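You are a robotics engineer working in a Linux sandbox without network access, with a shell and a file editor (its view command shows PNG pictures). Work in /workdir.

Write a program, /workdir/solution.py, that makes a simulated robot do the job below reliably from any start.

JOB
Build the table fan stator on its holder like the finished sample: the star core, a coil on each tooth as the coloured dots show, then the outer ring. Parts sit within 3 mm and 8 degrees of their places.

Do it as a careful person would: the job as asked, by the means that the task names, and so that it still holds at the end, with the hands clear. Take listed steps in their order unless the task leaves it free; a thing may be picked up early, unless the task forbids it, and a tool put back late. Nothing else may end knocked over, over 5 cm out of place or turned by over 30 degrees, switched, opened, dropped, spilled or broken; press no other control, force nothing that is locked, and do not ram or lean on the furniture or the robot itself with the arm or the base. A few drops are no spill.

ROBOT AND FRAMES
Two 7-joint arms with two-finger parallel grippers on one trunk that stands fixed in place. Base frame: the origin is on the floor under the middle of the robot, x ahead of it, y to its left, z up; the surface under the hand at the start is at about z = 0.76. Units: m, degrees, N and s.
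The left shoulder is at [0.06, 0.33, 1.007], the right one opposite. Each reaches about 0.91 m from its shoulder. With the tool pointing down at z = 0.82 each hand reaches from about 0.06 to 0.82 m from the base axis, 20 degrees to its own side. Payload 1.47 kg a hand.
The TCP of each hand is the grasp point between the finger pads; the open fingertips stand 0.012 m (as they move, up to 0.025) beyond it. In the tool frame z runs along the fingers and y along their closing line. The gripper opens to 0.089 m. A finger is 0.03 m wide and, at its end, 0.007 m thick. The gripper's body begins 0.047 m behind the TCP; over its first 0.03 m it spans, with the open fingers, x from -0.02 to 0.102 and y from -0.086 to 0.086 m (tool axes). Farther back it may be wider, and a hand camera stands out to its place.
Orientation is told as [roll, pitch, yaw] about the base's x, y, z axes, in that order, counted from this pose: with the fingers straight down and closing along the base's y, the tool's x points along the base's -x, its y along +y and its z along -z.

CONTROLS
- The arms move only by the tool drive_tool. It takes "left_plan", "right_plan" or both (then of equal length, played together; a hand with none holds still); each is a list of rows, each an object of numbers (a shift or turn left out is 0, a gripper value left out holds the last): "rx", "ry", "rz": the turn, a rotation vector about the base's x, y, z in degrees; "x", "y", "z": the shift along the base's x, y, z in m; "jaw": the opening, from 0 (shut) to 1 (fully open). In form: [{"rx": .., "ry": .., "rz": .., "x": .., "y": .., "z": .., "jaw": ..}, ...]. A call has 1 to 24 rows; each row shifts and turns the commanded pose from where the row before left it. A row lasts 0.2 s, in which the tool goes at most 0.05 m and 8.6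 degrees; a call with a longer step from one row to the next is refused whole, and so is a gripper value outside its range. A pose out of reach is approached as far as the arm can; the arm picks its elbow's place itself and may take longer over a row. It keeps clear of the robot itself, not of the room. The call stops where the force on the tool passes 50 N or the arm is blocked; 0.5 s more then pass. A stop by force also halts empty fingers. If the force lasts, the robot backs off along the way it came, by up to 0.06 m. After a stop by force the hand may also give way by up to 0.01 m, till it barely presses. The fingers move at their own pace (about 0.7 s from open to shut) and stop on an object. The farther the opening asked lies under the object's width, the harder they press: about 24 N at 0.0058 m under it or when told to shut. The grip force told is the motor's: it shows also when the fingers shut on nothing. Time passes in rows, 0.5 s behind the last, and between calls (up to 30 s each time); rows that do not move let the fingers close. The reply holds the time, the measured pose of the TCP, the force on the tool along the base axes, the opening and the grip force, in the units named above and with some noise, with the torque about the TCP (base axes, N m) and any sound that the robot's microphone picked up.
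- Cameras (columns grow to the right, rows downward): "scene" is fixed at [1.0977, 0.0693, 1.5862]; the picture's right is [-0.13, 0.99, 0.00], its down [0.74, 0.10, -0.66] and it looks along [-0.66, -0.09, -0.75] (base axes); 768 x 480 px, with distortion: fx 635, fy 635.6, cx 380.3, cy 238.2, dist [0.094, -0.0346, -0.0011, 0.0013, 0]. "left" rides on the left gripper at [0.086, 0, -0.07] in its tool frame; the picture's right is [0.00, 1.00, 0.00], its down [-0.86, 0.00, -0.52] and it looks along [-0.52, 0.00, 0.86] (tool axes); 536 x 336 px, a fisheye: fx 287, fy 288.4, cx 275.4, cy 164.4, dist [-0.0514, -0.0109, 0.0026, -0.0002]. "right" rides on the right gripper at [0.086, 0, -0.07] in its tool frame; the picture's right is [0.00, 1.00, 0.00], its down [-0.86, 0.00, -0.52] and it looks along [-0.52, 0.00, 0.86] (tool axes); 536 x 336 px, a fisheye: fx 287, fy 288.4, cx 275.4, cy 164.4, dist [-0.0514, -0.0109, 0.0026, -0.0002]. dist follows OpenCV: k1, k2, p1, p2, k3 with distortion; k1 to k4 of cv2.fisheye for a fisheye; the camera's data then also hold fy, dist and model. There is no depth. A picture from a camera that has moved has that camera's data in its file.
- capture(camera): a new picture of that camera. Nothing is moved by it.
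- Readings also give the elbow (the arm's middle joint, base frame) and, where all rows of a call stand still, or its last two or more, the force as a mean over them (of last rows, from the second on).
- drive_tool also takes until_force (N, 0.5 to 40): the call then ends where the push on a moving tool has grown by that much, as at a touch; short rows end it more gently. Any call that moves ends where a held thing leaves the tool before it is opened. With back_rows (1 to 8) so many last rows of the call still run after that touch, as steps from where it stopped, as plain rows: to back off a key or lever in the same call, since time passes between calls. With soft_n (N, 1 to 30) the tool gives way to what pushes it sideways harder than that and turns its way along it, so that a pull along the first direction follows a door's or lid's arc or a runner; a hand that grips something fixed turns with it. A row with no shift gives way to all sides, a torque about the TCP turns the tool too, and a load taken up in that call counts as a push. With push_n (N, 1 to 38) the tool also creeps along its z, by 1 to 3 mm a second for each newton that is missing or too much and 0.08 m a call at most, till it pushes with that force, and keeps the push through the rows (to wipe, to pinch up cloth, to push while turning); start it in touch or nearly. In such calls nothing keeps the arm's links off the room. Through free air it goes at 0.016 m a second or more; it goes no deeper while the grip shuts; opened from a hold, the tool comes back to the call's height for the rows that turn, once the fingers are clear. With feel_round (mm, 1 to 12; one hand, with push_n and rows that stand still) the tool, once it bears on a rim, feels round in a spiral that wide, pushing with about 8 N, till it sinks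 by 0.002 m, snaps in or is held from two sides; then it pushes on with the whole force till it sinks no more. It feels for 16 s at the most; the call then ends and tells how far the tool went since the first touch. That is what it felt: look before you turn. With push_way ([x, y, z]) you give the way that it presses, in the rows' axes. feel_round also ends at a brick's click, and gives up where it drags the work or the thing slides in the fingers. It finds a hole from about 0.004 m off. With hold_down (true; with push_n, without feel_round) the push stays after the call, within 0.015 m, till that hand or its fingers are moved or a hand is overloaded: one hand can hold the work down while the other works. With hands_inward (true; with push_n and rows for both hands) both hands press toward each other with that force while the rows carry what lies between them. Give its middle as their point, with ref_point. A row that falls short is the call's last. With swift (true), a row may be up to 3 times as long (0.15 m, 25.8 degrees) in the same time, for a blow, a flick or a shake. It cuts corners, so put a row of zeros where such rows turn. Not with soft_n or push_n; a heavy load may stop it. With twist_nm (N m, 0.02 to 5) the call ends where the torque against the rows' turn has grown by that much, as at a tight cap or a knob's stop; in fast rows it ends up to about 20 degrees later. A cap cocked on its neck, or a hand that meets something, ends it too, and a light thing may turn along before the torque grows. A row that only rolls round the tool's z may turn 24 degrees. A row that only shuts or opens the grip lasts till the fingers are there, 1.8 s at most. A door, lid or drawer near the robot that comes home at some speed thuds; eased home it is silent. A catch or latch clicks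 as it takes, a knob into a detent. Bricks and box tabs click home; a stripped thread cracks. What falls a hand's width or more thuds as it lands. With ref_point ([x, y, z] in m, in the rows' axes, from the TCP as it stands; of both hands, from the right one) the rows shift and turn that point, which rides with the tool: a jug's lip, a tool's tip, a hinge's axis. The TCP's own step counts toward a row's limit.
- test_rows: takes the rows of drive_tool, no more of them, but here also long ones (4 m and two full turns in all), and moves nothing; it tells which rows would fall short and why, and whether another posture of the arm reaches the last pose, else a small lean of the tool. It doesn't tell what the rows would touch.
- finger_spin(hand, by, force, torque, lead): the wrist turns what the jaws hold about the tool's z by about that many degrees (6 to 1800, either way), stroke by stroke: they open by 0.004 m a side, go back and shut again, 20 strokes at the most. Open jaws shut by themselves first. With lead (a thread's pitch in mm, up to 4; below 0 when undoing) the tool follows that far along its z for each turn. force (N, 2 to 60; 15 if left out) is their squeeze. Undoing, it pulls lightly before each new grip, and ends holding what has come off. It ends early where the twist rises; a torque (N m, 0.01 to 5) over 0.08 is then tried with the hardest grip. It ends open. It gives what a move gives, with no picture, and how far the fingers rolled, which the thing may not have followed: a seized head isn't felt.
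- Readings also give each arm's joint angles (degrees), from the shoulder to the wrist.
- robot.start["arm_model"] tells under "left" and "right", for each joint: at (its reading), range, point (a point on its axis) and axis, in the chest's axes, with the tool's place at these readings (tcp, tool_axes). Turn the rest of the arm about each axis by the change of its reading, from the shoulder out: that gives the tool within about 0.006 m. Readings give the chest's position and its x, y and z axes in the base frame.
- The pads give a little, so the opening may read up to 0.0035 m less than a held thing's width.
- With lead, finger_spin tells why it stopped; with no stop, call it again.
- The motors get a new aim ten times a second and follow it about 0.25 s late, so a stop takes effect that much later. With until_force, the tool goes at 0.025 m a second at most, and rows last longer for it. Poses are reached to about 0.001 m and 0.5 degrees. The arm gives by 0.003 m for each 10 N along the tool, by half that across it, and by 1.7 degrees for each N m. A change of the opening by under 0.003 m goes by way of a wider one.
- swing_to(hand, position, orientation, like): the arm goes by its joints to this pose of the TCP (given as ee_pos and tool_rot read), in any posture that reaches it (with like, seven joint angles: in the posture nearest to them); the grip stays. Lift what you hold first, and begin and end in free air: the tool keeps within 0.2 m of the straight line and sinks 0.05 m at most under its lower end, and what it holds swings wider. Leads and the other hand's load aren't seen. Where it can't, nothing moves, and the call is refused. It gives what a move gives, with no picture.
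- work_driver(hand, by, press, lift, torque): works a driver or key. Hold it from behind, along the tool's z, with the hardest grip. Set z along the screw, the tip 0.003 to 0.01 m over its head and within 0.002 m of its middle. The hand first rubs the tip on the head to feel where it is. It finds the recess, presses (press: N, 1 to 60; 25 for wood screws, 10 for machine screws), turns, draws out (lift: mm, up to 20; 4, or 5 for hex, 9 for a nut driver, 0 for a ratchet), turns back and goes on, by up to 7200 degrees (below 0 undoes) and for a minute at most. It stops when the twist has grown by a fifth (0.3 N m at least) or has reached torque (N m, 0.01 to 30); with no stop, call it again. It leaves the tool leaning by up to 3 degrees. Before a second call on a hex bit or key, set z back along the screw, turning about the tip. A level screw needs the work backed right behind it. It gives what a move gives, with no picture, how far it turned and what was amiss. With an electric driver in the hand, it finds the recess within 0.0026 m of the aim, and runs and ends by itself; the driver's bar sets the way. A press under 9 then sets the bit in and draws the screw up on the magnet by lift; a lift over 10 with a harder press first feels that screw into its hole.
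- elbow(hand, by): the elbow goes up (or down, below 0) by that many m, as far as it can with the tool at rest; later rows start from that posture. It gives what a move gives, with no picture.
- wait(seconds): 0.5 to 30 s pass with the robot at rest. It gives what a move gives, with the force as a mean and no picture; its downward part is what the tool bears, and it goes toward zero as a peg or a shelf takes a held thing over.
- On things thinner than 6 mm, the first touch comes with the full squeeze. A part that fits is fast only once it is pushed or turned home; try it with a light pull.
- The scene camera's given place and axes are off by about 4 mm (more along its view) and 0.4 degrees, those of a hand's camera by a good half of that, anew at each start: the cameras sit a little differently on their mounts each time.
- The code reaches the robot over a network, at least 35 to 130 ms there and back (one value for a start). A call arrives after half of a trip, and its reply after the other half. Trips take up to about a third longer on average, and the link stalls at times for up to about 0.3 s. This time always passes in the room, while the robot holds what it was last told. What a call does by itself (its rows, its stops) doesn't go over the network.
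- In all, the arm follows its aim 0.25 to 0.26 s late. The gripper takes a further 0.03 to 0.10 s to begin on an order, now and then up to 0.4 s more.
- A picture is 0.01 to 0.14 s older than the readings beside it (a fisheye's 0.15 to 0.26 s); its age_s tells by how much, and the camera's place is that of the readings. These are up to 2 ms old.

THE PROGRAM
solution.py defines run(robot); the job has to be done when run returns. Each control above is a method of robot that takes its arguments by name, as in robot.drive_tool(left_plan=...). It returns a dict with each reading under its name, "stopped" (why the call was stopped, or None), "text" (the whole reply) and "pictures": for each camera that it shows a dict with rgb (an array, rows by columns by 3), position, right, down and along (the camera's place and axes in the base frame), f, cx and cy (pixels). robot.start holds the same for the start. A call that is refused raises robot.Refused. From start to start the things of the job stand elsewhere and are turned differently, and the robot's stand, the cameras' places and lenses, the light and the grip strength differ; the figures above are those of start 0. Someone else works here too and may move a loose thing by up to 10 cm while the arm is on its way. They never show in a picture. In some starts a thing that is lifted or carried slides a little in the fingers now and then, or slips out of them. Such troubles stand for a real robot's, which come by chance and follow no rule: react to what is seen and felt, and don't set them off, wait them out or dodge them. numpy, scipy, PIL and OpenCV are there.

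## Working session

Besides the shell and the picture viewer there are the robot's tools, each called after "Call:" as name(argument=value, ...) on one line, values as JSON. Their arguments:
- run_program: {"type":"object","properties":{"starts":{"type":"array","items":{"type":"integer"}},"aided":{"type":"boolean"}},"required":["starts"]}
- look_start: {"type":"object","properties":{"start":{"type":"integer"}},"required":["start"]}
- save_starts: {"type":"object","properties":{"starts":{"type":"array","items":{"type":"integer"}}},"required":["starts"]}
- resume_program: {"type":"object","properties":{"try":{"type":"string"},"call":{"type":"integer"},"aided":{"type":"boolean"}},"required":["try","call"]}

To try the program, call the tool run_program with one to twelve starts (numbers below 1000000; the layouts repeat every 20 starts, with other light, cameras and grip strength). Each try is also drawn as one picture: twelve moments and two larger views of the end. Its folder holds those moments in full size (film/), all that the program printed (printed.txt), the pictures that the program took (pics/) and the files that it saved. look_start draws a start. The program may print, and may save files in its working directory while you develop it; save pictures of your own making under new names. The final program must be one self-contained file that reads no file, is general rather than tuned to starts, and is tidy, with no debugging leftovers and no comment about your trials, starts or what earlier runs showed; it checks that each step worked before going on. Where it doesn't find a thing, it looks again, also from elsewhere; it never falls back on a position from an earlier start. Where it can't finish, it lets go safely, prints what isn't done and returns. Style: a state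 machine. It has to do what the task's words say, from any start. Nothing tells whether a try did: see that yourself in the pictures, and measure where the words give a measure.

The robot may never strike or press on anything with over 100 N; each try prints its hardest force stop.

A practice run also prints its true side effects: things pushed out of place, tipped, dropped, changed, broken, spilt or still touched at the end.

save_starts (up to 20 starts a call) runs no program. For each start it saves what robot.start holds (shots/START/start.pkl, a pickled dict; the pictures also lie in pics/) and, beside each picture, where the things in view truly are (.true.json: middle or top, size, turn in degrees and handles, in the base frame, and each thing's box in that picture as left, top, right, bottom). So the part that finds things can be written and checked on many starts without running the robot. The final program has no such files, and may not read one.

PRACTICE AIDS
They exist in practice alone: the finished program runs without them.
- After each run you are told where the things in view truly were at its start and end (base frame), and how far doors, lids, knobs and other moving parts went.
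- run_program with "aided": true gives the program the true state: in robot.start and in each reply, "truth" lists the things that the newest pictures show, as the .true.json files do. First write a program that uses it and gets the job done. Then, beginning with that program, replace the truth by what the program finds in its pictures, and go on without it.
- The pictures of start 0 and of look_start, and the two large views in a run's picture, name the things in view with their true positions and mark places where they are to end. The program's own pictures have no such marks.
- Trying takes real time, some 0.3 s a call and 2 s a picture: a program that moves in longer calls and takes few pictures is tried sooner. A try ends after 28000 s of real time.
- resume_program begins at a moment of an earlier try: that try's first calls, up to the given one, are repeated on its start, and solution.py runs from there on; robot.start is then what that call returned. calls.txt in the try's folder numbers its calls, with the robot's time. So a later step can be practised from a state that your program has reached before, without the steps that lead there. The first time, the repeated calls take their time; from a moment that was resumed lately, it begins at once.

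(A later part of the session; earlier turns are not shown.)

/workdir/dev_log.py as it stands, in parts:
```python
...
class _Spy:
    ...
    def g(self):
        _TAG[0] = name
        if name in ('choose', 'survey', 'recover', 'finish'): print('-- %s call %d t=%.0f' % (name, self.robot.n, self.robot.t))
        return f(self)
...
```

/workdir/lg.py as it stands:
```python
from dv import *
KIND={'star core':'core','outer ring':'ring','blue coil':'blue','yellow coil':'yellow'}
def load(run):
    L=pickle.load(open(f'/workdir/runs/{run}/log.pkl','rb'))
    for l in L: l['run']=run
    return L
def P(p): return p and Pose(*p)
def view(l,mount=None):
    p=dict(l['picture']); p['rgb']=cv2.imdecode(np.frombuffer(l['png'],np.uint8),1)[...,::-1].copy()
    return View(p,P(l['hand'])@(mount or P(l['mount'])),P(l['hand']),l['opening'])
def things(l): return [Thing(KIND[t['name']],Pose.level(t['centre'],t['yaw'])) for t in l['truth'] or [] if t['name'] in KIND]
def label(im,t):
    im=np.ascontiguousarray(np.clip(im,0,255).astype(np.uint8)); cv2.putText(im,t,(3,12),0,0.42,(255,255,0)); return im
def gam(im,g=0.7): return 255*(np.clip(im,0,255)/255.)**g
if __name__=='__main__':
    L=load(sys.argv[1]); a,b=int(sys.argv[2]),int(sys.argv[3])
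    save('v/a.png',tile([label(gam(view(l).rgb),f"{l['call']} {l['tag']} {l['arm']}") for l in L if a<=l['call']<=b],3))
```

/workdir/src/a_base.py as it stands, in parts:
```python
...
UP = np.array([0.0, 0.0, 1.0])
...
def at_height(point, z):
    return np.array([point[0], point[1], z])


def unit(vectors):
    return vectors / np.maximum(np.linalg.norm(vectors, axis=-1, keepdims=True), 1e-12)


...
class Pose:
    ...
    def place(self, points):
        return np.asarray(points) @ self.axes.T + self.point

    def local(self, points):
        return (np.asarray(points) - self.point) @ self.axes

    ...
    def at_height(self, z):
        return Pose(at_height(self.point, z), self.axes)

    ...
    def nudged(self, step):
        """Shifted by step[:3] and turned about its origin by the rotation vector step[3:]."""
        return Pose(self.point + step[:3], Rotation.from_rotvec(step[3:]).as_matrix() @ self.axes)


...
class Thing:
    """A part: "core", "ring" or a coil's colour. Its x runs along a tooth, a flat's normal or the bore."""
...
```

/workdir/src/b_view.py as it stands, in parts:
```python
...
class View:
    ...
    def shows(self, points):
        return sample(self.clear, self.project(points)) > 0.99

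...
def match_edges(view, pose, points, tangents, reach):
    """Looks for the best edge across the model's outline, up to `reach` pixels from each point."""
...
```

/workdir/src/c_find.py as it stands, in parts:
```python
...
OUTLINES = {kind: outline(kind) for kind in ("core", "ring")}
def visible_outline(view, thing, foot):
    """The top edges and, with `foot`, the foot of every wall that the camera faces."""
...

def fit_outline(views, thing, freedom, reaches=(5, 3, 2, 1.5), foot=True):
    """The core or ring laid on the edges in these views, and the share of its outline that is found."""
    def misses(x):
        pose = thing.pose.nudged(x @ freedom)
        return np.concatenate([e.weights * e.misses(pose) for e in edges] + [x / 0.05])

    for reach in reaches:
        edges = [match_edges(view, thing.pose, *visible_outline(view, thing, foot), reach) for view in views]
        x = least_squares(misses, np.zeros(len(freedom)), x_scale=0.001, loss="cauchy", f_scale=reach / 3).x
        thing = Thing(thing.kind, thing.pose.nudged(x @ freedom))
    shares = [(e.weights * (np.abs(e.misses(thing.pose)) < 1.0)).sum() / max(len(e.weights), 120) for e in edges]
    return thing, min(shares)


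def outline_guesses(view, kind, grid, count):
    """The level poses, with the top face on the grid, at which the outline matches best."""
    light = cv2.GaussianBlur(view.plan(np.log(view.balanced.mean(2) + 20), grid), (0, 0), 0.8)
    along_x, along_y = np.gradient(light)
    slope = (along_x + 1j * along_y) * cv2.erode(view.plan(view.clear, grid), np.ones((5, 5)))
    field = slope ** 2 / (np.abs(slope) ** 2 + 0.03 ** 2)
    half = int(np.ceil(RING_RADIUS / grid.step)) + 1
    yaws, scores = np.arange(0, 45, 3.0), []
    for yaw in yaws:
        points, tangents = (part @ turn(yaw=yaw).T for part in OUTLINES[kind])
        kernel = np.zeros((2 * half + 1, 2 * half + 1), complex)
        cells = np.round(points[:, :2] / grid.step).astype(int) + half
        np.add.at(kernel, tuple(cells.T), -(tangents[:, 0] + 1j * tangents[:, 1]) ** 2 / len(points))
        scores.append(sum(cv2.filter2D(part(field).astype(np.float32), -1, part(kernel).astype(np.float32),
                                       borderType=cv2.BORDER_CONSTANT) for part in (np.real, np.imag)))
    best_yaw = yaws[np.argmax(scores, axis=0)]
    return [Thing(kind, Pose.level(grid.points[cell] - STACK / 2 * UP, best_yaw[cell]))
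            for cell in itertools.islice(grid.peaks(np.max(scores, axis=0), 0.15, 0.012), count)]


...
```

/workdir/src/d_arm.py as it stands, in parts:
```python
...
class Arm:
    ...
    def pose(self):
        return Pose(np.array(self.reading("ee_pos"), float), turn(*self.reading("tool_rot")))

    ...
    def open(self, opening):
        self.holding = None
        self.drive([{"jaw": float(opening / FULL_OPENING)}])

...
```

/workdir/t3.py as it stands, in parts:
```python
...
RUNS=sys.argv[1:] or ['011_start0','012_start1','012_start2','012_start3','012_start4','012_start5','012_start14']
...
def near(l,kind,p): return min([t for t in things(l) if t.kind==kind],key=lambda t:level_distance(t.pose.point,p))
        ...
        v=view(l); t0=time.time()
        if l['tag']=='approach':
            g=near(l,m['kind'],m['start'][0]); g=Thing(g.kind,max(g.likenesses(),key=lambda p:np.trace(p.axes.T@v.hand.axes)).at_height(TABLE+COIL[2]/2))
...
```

View /workdir/v/a.png

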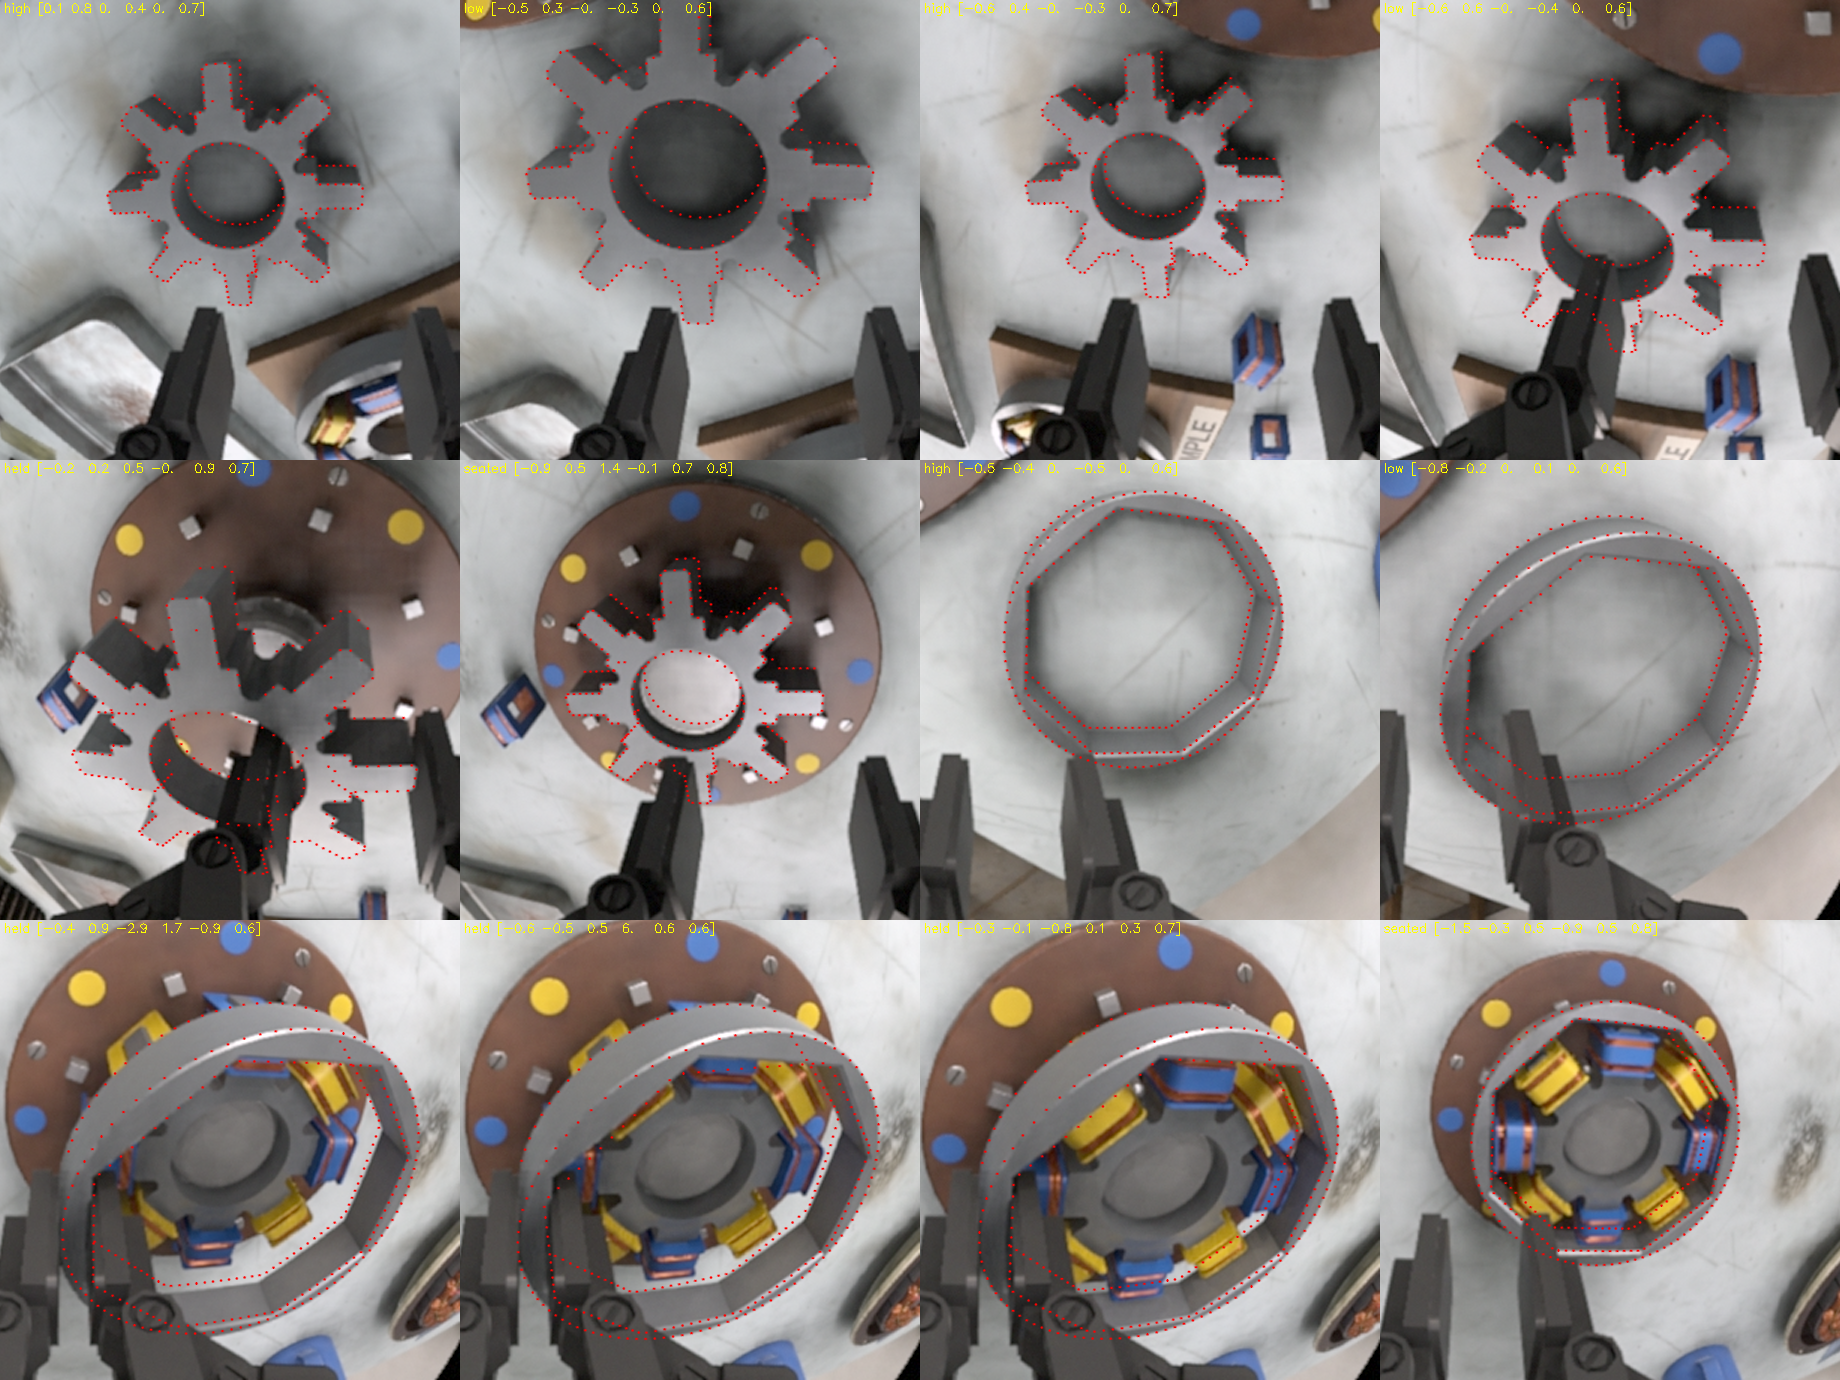

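```bash
cd /workdir && python3 - <<'E'
p='/workdir/src/c_find.py'; s=open(p).read()
a=s.index('def fit_outline'); b=s.index('def outline_guesses')
s=s[:a]+'''def fit_outline(views, thing, freedom, reaches=(5, 3, 2, 1.5), foot=True):
    """The core or ring laid on the edges in these views, and the share of its outline that is found."""
    def misses(pose):
        return np.concatenate([e.misses(pose) for e in edges])

    for reach in reaches:
        edges = [match_edges(view, thing.pose, *visible_outline(view, thing, foot), reach) for view in views]
        weights, miss = np.concatenate([e.weights for e in edges]), misses(thing.pose)
        slopes = np.array([(misses(thing.pose.nudged(1e-5 * way)) - miss) / 1e-5 for way in freedom]).T
        step = np.zeros(len(freedom))
        for _ in range(8):
            trusted = slopes.T * weights / (1 + ((miss + slopes @ step) / (reach / 3)) ** 2)
            step = -np.linalg.solve(trusted @ slopes + 400 * np.eye(len(step)), trusted @ miss)
        thing = Thing(thing.kind, thing.pose.nudged(step @ freedom))
    shares = [(e.weights * (np.abs(e.misses(thing.pose)) < 1.0)).sum() / max(len(e.weights), 120) for e in edges]
    return thing, min(shares)


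'''+s[b:]
open(p,'w').write(s)
E
cat > t6.py <<'E'
from t3 import *
# residual per edge group in mm (positive = real edge lies outside the model's metal), against viewing slope
for kind in ('core','ring'):
  G={}
  for run in RUNS:
    for l in load(run):
        m=l['move']
        if not m or m['kind']!=kind or l['tag']!='approach': continue
        v=view(l); g=near(l,kind,m['start'][0])
        if not v.shows(g.pose.point+0*UP) and kind=='ring': continue
        t=Thing(kind,g.pose.at_height(0.77))
        pts,tan=OUTLINES[kind]; n=np.cross(tan,UP); r=np.hypot(pts[:,0],pts[:,1]); rad=(n*unit(pts)).sum(1)
        if kind=='core': grp=np.where(rad<-0.9,'bore',np.where(rad>0.9,np.where(r>0.045,'tip','shoulder front'),np.where(r>0.0356,'tooth side','shoulder side')))
        else: grp=np.where(rad>0,'outer','inner')
        eye=t.pose.local(v.camera.point)
        for z,name in ((0.01,'top'),(-0.01,'foot')):
            p=pts+z*UP; ok=v.shows(t.pose.place(p)); e=match_edges(v,t.pose,p[ok],tan[ok],3)
            ms=e.misses(t.pose); e2=replace(e,points=e.points+1e-4*n[ok]); mm=-ms/((e2.misses(t.pose)-ms)/0.1)
            sl=((eye-p)*n).sum(1)/(eye[2]-z)
            for gk,a,b,w in zip(grp[ok],mm,sl[ok],e.weights):
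                if w>0.6 and (name=='top' or b>0.15): G.setdefault((gk,name),[]).append((b,a))
  for k in sorted(G):
    A=np.array(G[k]); print(kind,k,len(A),[ (round(float(np.median(A[(A[:,0]>=a)&(A[:,0]<b),1])),2) if ((A[:,0]>=a)&(A[:,0]<b)).sum()>8 else None) for a,b in ((-2,-.7),(-.7,-.4),(-.4,-.15),(-.15,.15),(.15,.4),(.4,.7),(.7,2))])
E
python3 t6.py
```

```text
core (np.str_('bore'), 'foot') 225 [None, None, None, None, -0.82, -0.62, -0.87]
core (np.str_('bore'), 'top') 505 [None, -1.08, -1.18, -0.83, -0.67, -0.47, -0.49]
core (np.str_('shoulder front'), 'foot') 26 [None, None, None, None, 0.4, None, None]
core (np.str_('shoulder front'), 'top') 203 [-0.2, 0.0, 0.27, 0.44, 0.54, 0.54, None]
core (np.str_('shoulder side'), 'foot') 92 [None, None, None, None, 0.21, 0.1, None]
core (np.str_('shoulder side'), 'top') 420 [-0.38, -0.22, -0.09, 0.09, 0.32, 0.42, None]
core (np.str_('tip'), 'foot') 36 [None, None, None, None, 0.49, None, None]
core (np.str_('tip'), 'top') 283 [-0.28, -0.21, 0.05, 0.41, 0.33, None, None]
core (np.str_('tooth side'), 'foot') 480 [None, None, None, None, 0.24, 0.04, None]
core (np.str_('tooth side'), 'top') 1156 [-0.41, -0.4, -0.15, 0.12, 0.27, 0.34, 0.53]
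ring (np.str_('inner'), 'foot') 636 [None, None, None, None, -0.63, -1.04, -1.21]
ring (np.str_('inner'), 'top') 1028 [None, -0.95, -1.23, -1.12, -0.9, -1.22, 0.4]
ring (np.str_('outer'), 'foot') 135 [None, None, None, None, 0.39, None, None]
ring (np.str_('outer'), 'top') 1127 [-0.53, -0.09, 0.12, 0.19, 0.12, None, None]
```

```bash
cd /workdir && ls && cat build.sh && wc -l src/* && cat src/a_base.py src/b_view.py
```

```text
build.sh
cam.py
dev_aid.py
dev_log.py
dv.py
lg.py
lib0.py
lib1.py
m1.py
m2.py
m3.py
mont.py
pics
runs
shots
solution.py
src
start0
t1.py
t2.py
t3.py
t4.py
t5.py
t6.py
v
#!/bin/bash
# build.sh [final|log|aid]
cd /workdir; cat src/[a-f]_*.py > solution.py
case $1 in log) cat dev_log.py >> solution.py;; aid) cat dev_log.py dev_aid.py >> solution.py;; esac
python3 -c "import solution" && wc -l solution.py
  132 src/a_base.py
  239 src/b_view.py
  178 src/c_find.py
  178 src/d_arm.py
   70 src/e_plan.py
  266 src/f_job.py
 1063 total
"""Builds the table fan stator on its holder: the star core, a coil on each tooth, the outer ring.

Lengths are in m, angles in degrees. A hand's frame has its origin at the TCP; with the fingers
straight down its z points up, its y along the closing line and its x away from the hand's camera.
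"""
import itertools
from dataclasses import dataclass, replace
from enum import Enum, auto
from functools import cached_property

import cv2
import numpy as np
from scipy.optimize import least_squares, linear_sum_assignment
from scipy.spatial.transform import Rotation

# ------------------------------------------------------------------ the parts

TABLE = 0.760
PLATE = TABLE + 0.010               # top of the holder's plate
PLATE_RADIUS = 0.082
DOT_CIRCLE, DOT_RADIUS = 0.072, 0.006
POST_TOP, POST_RADIUS = TABLE + 0.028, 0.0215
SEAT = TABLE + 0.0262               # height of the middle of every seated part

STACK = 0.020                       # height of the core and of the ring
CORE_BORE, CORE_HUB, CORE_SHOULDER, CORE_TIP = 0.022, 0.030, 0.0343, 0.0517
SHOULDER_WIDTH, TOOTH_WIDTH = 0.018, 0.010
RING_BORE, RING_RADIUS = 0.052, 0.0605
COIL = np.array([0.016, 0.0226, 0.0326])    # along its bore, across, up
COIL_SEAT = CORE_SHOULDER + COIL[0] / 2     # from the holder's axis to a seated coil's middle
COLOURS = ("blue", "yellow")

UP = np.array([0.0, 0.0, 1.0])


def turn(roll=0.0, pitch=0.0, yaw=0.0):
    return Rotation.from_euler("xyz", [roll, pitch, yaw], degrees=True).as_matrix()


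def heading(yaw):
    """The level unit vector (or vectors) at this yaw."""
    a = np.radians(yaw)
    return np.stack([np.cos(a), np.sin(a), np.zeros_like(a)], -1)


def bearing(vector):
    return float(np.degrees(np.arctan2(vector[1], vector[0])))


def wrap(angle, period=360.0):
    return (angle + period / 2) % period - period / 2


def level_distance(a, b):
    return np.linalg.norm((np.asarray(a) - b)[..., :2], axis=-1)


def at_height(point, z):
    return np.array([point[0], point[1], z])


def unit(vectors):
    return vectors / np.maximum(np.linalg.norm(vectors, axis=-1, keepdims=True), 1e-12)


@dataclass(frozen=True, eq=False)
class Pose:
    """Where a frame is: its origin, and its axes as the columns of a matrix."""
    point: np.ndarray
    axes: np.ndarray

    @staticmethod
    def level(point, yaw=0.0):
        return Pose(np.array(point, float), turn(yaw=yaw))

    @property
    def yaw(self):
        return bearing(self.axes[:, 1]) - 90.0

    @property
    def tilt(self):
        return float(np.degrees(np.arccos(np.clip(self.axes[2, 2], -1, 1))))

    @property
    def inverse(self):
        return Pose(-self.point @ self.axes, self.axes.T)

    def __matmul__(self, other):
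        return Pose(self.place(other.point), self.axes @ other.axes)

    def place(self, points):
        return np.asarray(points) @ self.axes.T + self.point

    def local(self, points):
        return (np.asarray(points) - self.point) @ self.axes

    def shifted(self, shift):
        return Pose(self.point + shift, self.axes)

    def at_height(self, z):
        return Pose(at_height(self.point, z), self.axes)

    def spun(self, roll=0.0, pitch=0.0, yaw=0.0):
        """Turned about its own axes."""
        return Pose(self.point, self.axes @ turn(roll, pitch, yaw))

    def nudged(self, step):
        """Shifted by step[:3] and turned about its origin by the rotation vector step[3:]."""
        return Pose(self.point + step[:3], Rotation.from_rotvec(step[3:]).as_matrix() @ self.axes)


@dataclass(frozen=True, eq=False)
class Thing:
    """A part: "core", "ring" or a coil's colour. Its x runs along a tooth, a flat's normal or the bore."""
    kind: str
    pose: Pose

    @property
    def is_coil(self):
        return self.kind in COLOURS

    @property
    def name(self):
        return f"{self.kind} coil" if self.is_coil else self.kind

    def likenesses(self):
        """The poses in which it looks just the same."""
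        if self.is_coil:
            return [self.pose.spun(roll, 0, yaw) for roll in (0, 180) for yaw in (0, 180)]
        return [self.pose.spun(yaw=yaw) for yaw in range(0, 360, 45)]


# ------------------------------------------------------------------ pictures

FINGER_TIP = 0.025                  # beyond the TCP, with the fingers nearly shut
FULL_OPENING = 0.0889


def finger_boxes(opening):
    """Both fingers as boxes (lowest corner, highest corner) in the hand's frame."""
    tip = np.interp(opening, [0.025, 0.040, 0.053, 0.071, FULL_OPENING],
                    [FINGER_TIP, 0.0239, 0.0223, 0.0182, 0.012])
    y = opening / 2
    one = np.array([[[-0.015, y, -tip], [0.015, y + 0.007, 0.015 - tip]],
                    [[-0.015, y, 0.015 - tip], [0.015, y + 0.013, 0.045 - tip]],
                    [[-0.018, y - 0.002, 0.045 - tip], [0.018, y + 0.032, 0.050]]])
    return np.concatenate([one, np.sort(one * [1, -1, 1], axis=1)])


def corners(low, high):
    return np.array(list(itertools.product(*zip(low, high))))


def sample(image, pixels):
    """The image's values at these (column, row) places, of any shape."""
    flat = np.asarray(pixels, np.float32).reshape(-1, 2)
    padded = np.resize(flat, (-(-len(flat) // 1024), 1024, 2))
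    values = cv2.remap(image, padded, None, cv2.INTER_LINEAR, borderMode=cv2.BORDER_REPLICATE)
    return values.reshape(-1, *image.shape[2:])[:len(flat)].reshape(pixels.shape[:-1] + image.shape[2:])


def ramp(values, low, high):
    return np.clip((values - low) / (high - low), 0, 1)


def camera_pose(picture):
    axes = np.array([picture["right"], picture["down"], picture["along"]], float).T
    return Pose(np.array(picture["position"], float), Rotation.from_matrix(axes).as_matrix())


class View:
    """A picture and its camera; for a hand's camera also that hand's pose and opening."""

    def __init__(self, picture, camera=None, hand=None, opening=None):
        self.rgb = np.asarray(picture["rgb"])[..., :3]
        self.camera = camera or camera_pose(picture)
        self.hand, self.opening = hand, opening
        self.focal = np.array([picture["f"], picture.get("fy", picture["f"])])
        self.middle = np.array([picture["cx"], picture["cy"]])
        self.fisheye = picture.get("model") == "fisheye"
        self.lens = np.array(picture.get("dist", np.zeros(5)), float)

    def project(self, points, camera=None):
        x, y, z = np.moveaxis((camera or self.camera).local(points), -1, 0)
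        k = self.lens
        if self.fisheye:
            radius = np.maximum(np.hypot(x, y), 1e-9)
            angle = np.minimum(np.arctan2(radius, z), 1.5)
            a2 = angle * angle
            scale = angle * (1 + a2 * (k[0] + a2 * (k[1] + a2 * (k[2] + a2 * k[3])))) / radius
            x, y = x * scale, y * scale
        else:
            x, y = x / np.maximum(z, 1e-3), y / np.maximum(z, 1e-3)
            r2 = np.minimum(x * x + y * y, 1.5)
            scale = 1 + r2 * (k[0] + r2 * (k[1] + r2 * k[4]))
            x, y = (x * scale + 2 * k[2] * x * y + k[3] * (r2 + 2 * x * x),
                    y * scale + 2 * k[3] * x * y + k[2] * (r2 + 2 * y * y))
        return np.stack([x, y], -1) * self.focal + self.middle

    def pixel_size(self, point):
        return float(np.linalg.norm(point - self.camera.point) / self.focal[0])

    @cached_property
    def clear(self):
        """1 where the picture shows the room, 0 on the hand's own fingers and on its border."""
        mask = np.zeros(self.rgb.shape[:2], np.uint8)
        mask[2:-2, 2:-2] = 1
        if self.hand is not None:
            for low, high in finger_boxes(self.opening):
                pixels = self.project(self.hand.place(corners(low - 0.001, high + 0.001)))
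                cv2.fillConvexPoly(mask, cv2.convexHull(np.round(pixels).astype(np.int32)), 0)
        return mask.astype(np.float32)

    def shows(self, points):
        return sample(self.clear, self.project(points)) > 0.99

    @cached_property
    def balanced(self):
        """The picture with the bare table at 150 in every colour."""
        points = Grid((0.58, 0.0), (0.22, 0.5), 0.006, TABLE).points
        seen = sample(self.rgb, self.project(points))[self.shows(points)].astype(float)
        if len(seen) < 50:
            seen = self.rgb.reshape(-1, 3).astype(float)
        light = seen.sum(1)
        low, high = np.percentile(light, [55, 90])
        white = np.median(seen[(light >= low) & (light <= high)], axis=0)
        return (self.rgb * (150 / np.maximum(white, 1))).astype(np.float32)

    @cached_property
    def paints(self):
        """How blue, how yellow and how brown (wood or copper) each pixel is, from 0 to 1."""
        red, green, blue = np.moveaxis(np.log(cv2.GaussianBlur(self.balanced, (0, 0), 0.6) + 10), -1, 0)
        yellow = ramp(2 * green - blue - red, 0.12, 0.40) * ramp(red - green, 0.46, 0.28) * ramp(red - green, 0.0, 0.08)
        bluish = ramp(blue - green, 0.08, 0.28) * ramp(red - green, 0.25, -0.05)
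        brown = ramp(red - green, 0.12, 0.30) * (1 - yellow - bluish)
        return np.dstack([bluish, yellow, brown]) * self.clear[..., None]

    def plan(self, image, grid):
        """One of this view's images as seen from straight above, on the grid's level plane."""
        return sample(image, self.project(grid.points))


class Grid:
    """Points on a level plane; rows run along x and columns along y."""

    def __init__(self, centre, half_size, step, z):
        counts = np.round(np.broadcast_to(half_size, 2) / step).astype(int)
        x, y = (c + np.arange(-n, n + 1) * step for c, n in zip(centre, counts))
        self.step = step
        self.points = np.stack(np.broadcast_arrays(x[:, None], y[None, :], z), -1)

    def mean_over(self, image, inner, outer):
        """The image's mean over the ring between these radii, round every point."""
        radius = level_distance(Grid((0, 0), outer, self.step, 0).points, 0)
        kernel = ((radius >= inner) & (radius <= outer)).astype(np.float32)
        return cv2.filter2D(image, -1, kernel / kernel.sum(), borderType=cv2.BORDER_CONSTANT)

    def peaks(self, score, least, apart):
        """The cells where the score is highest and at least that, best first."""
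        score = score.copy()
        while score.max() >= least:
            cell = np.unravel_index(score.argmax(), score.shape)
            yield cell
            score[level_distance(self.points, self.points[cell]) < apart] = -np.inf


@dataclass
class Edges:
    """Model points with the edge that a view shows next to each."""
    view: View
    points: np.ndarray
    pixels: np.ndarray
    normals: np.ndarray
    weights: np.ndarray

    def misses(self, pose, camera=None):
        """How many pixels each point of the model at this pose lies beside its edge."""
        return ((self.view.project(pose.place(self.points), camera) - self.pixels) * self.normals).sum(-1)


def match_edges(view, pose, points, tangents, reach):
    """Looks for the best edge across the model's outline, up to `reach` pixels from each point."""
    shown = view.shows(pose.place(points))
    points, tangents = points[shown], tangents[shown]
    if not len(points):
        return Edges(view, points, np.zeros((0, 2)), np.zeros((0, 2)), np.zeros(0))
    pixels = view.project(pose.place(points))
    along = unit(view.project(pose.place(points + 1e-4 * tangents)) - pixels)
    normals = along[:, ::-1] * [1, -1]
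    steps = np.arange(-reach - 1, reach + 1.01, 0.5)
    line = pixels[:, None] + steps[:, None] * normals[:, None]
    profile = sum(sample(view.balanced, line + side * along[:, None]) for side in (-1, 0, 1)) / 3
    slope = np.linalg.norm(profile[:, 2:] - profile[:, :-2], axis=-1)
    slope /= np.sqrt(profile.mean((1, 2)) + 20)[:, None]
    before, here, after = slope[:, :-2], slope[:, 1:-1], slope[:, 2:]
    merit = here * ((here >= before) & (here > after)) * np.exp(-0.5 * (steps[2:-2] / (0.7 * reach)) ** 2)
    best = np.arange(len(points)), merit.argmax(1)
    bend = np.minimum(before[best] - 2 * here[best] + after[best], -1e-6)
    offset = steps[2:-2][best[1]] + np.clip(0.25 * (before[best] - after[best]) / bend, -0.25, 0.25)
    weights = ramp(here[best], 0.25, 1.2) * (merit[best] > 0)
    return Edges(view, points, pixels + offset[:, None] * normals, normals, weights)


def circle(radius, z, count):
    """Points and tangents of a level circle."""
    angles = np.arange(count) * 360 / count
    return radius * heading(angles) + z * UP, heading(angles + 90)


# ------------------------------------------------------------------ the holder

def dot_centres(holder):
    return holder.place(DOT_CIRCLE * heading(np.arange(8) * 45.0))


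def find_holder(view, centre=(0.55, 0.0), half_size=(0.35, 0.5)):
    """The pose of the brown plate with its eight dots (x towards a dot), or None."""
    grid = Grid(centre, np.add(half_size, 0.1), 0.002, PLATE)
    paints = view.plan(view.paints, grid)
    brown, dotted = paints[..., 2], grid.mean_over(paints[..., 0] + paints[..., 1], 0, DOT_RADIUS * 0.7)
    dotted -= grid.mean_over(paints[..., 0] + paints[..., 1], DOT_RADIUS * 1.6, DOT_RADIUS * 2.2)
    plate = grid.mean_over(brown, 0.036, 0.078) - grid.mean_over(brown, 0.092, 0.102)
    yaws = np.arange(-22.5, 22.5, 1.5)
    spokes = DOT_CIRCLE * heading(yaws[:, None] + np.arange(8) * 45.0)
    best, found = 0.3, None
    for cell in itertools.islice(grid.peaks(plate, 0.25, 0.05), 4):
        centres = Grid(grid.points[cell][:2], 0.03, 0.002, PLATE).points.reshape(-1, 1, 1, 3)
        cells = (centres + spokes - grid.points[0, 0]) / grid.step
        score = np.sort(sample(dotted, cells[..., 1::-1]), axis=-1)[..., 2:].mean(-1)
        place, yaw = np.unravel_index(score.argmax(), score.shape)
        if score.max() > best:
            best, found = score.max(), Pose.level(centres[place, 0, 0], yaws[yaw])
    return found


def dot_colours(views, holder):
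    """The colour of each dot, or None where no view tells."""
    patch = dot_centres(holder)[:, None] + circle(DOT_RADIUS / 2, 0, 8)[0]
    votes = sum(sample(view.paints, view.project(patch)).mean(1)[:, :2] for view in views)
    return [COLOURS[v.argmax()] if v.max() > 0.5 + 2 * v.min() else None for v in votes]


def calibrate(views, sightings, mount):
    """The holder's pose and the camera's pose on its hand, from views of the dots; or None."""
    rim, tangents = circle(DOT_RADIUS, 0, 16)
    points = (dot_centres(Pose.level((0, 0, 0)))[:, None] + rim).reshape(-1, 3)
    tangents = np.tile(tangents, (8, 1))
    first = sightings[0]
    poses = [p.spun(yaw=wrap(p.yaw - first.yaw, 45) - (p.yaw - first.yaw)) for p in sightings]
    spread = np.repeat([0.004, 0.008], 3)

    def unpack(x):
        return first.nudged(np.array([x[0], x[1], 0, 0, 0, x[2]])), mount.nudged(x[3:])

    def misses(x):
        holder, camera = unpack(x)
        return np.concatenate([e.weights * e.misses(holder, e.view.hand @ camera) for e in edges]
                              + [x[3:] / spread])

    x = np.zeros(9)
    for reach in (5, 3, 2, 2):
        edges = [match_edges(view, pose, points, tangents, reach) for view, pose in zip(views, poses)]
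        x = least_squares(misses, x, x_scale=0.001, loss="soft_l1", f_scale=0.3).x
        holder, camera = unpack(x)
        poses = [holder] * len(views)
        for view in views:
            view.camera = view.hand @ camera
    agreeing = [(e.weights * (np.abs(e.misses(holder)) < 1.0)).sum() for e in edges]
    return (holder, camera) if sum(count > 30 for count in agreeing) >= 3 else None
```

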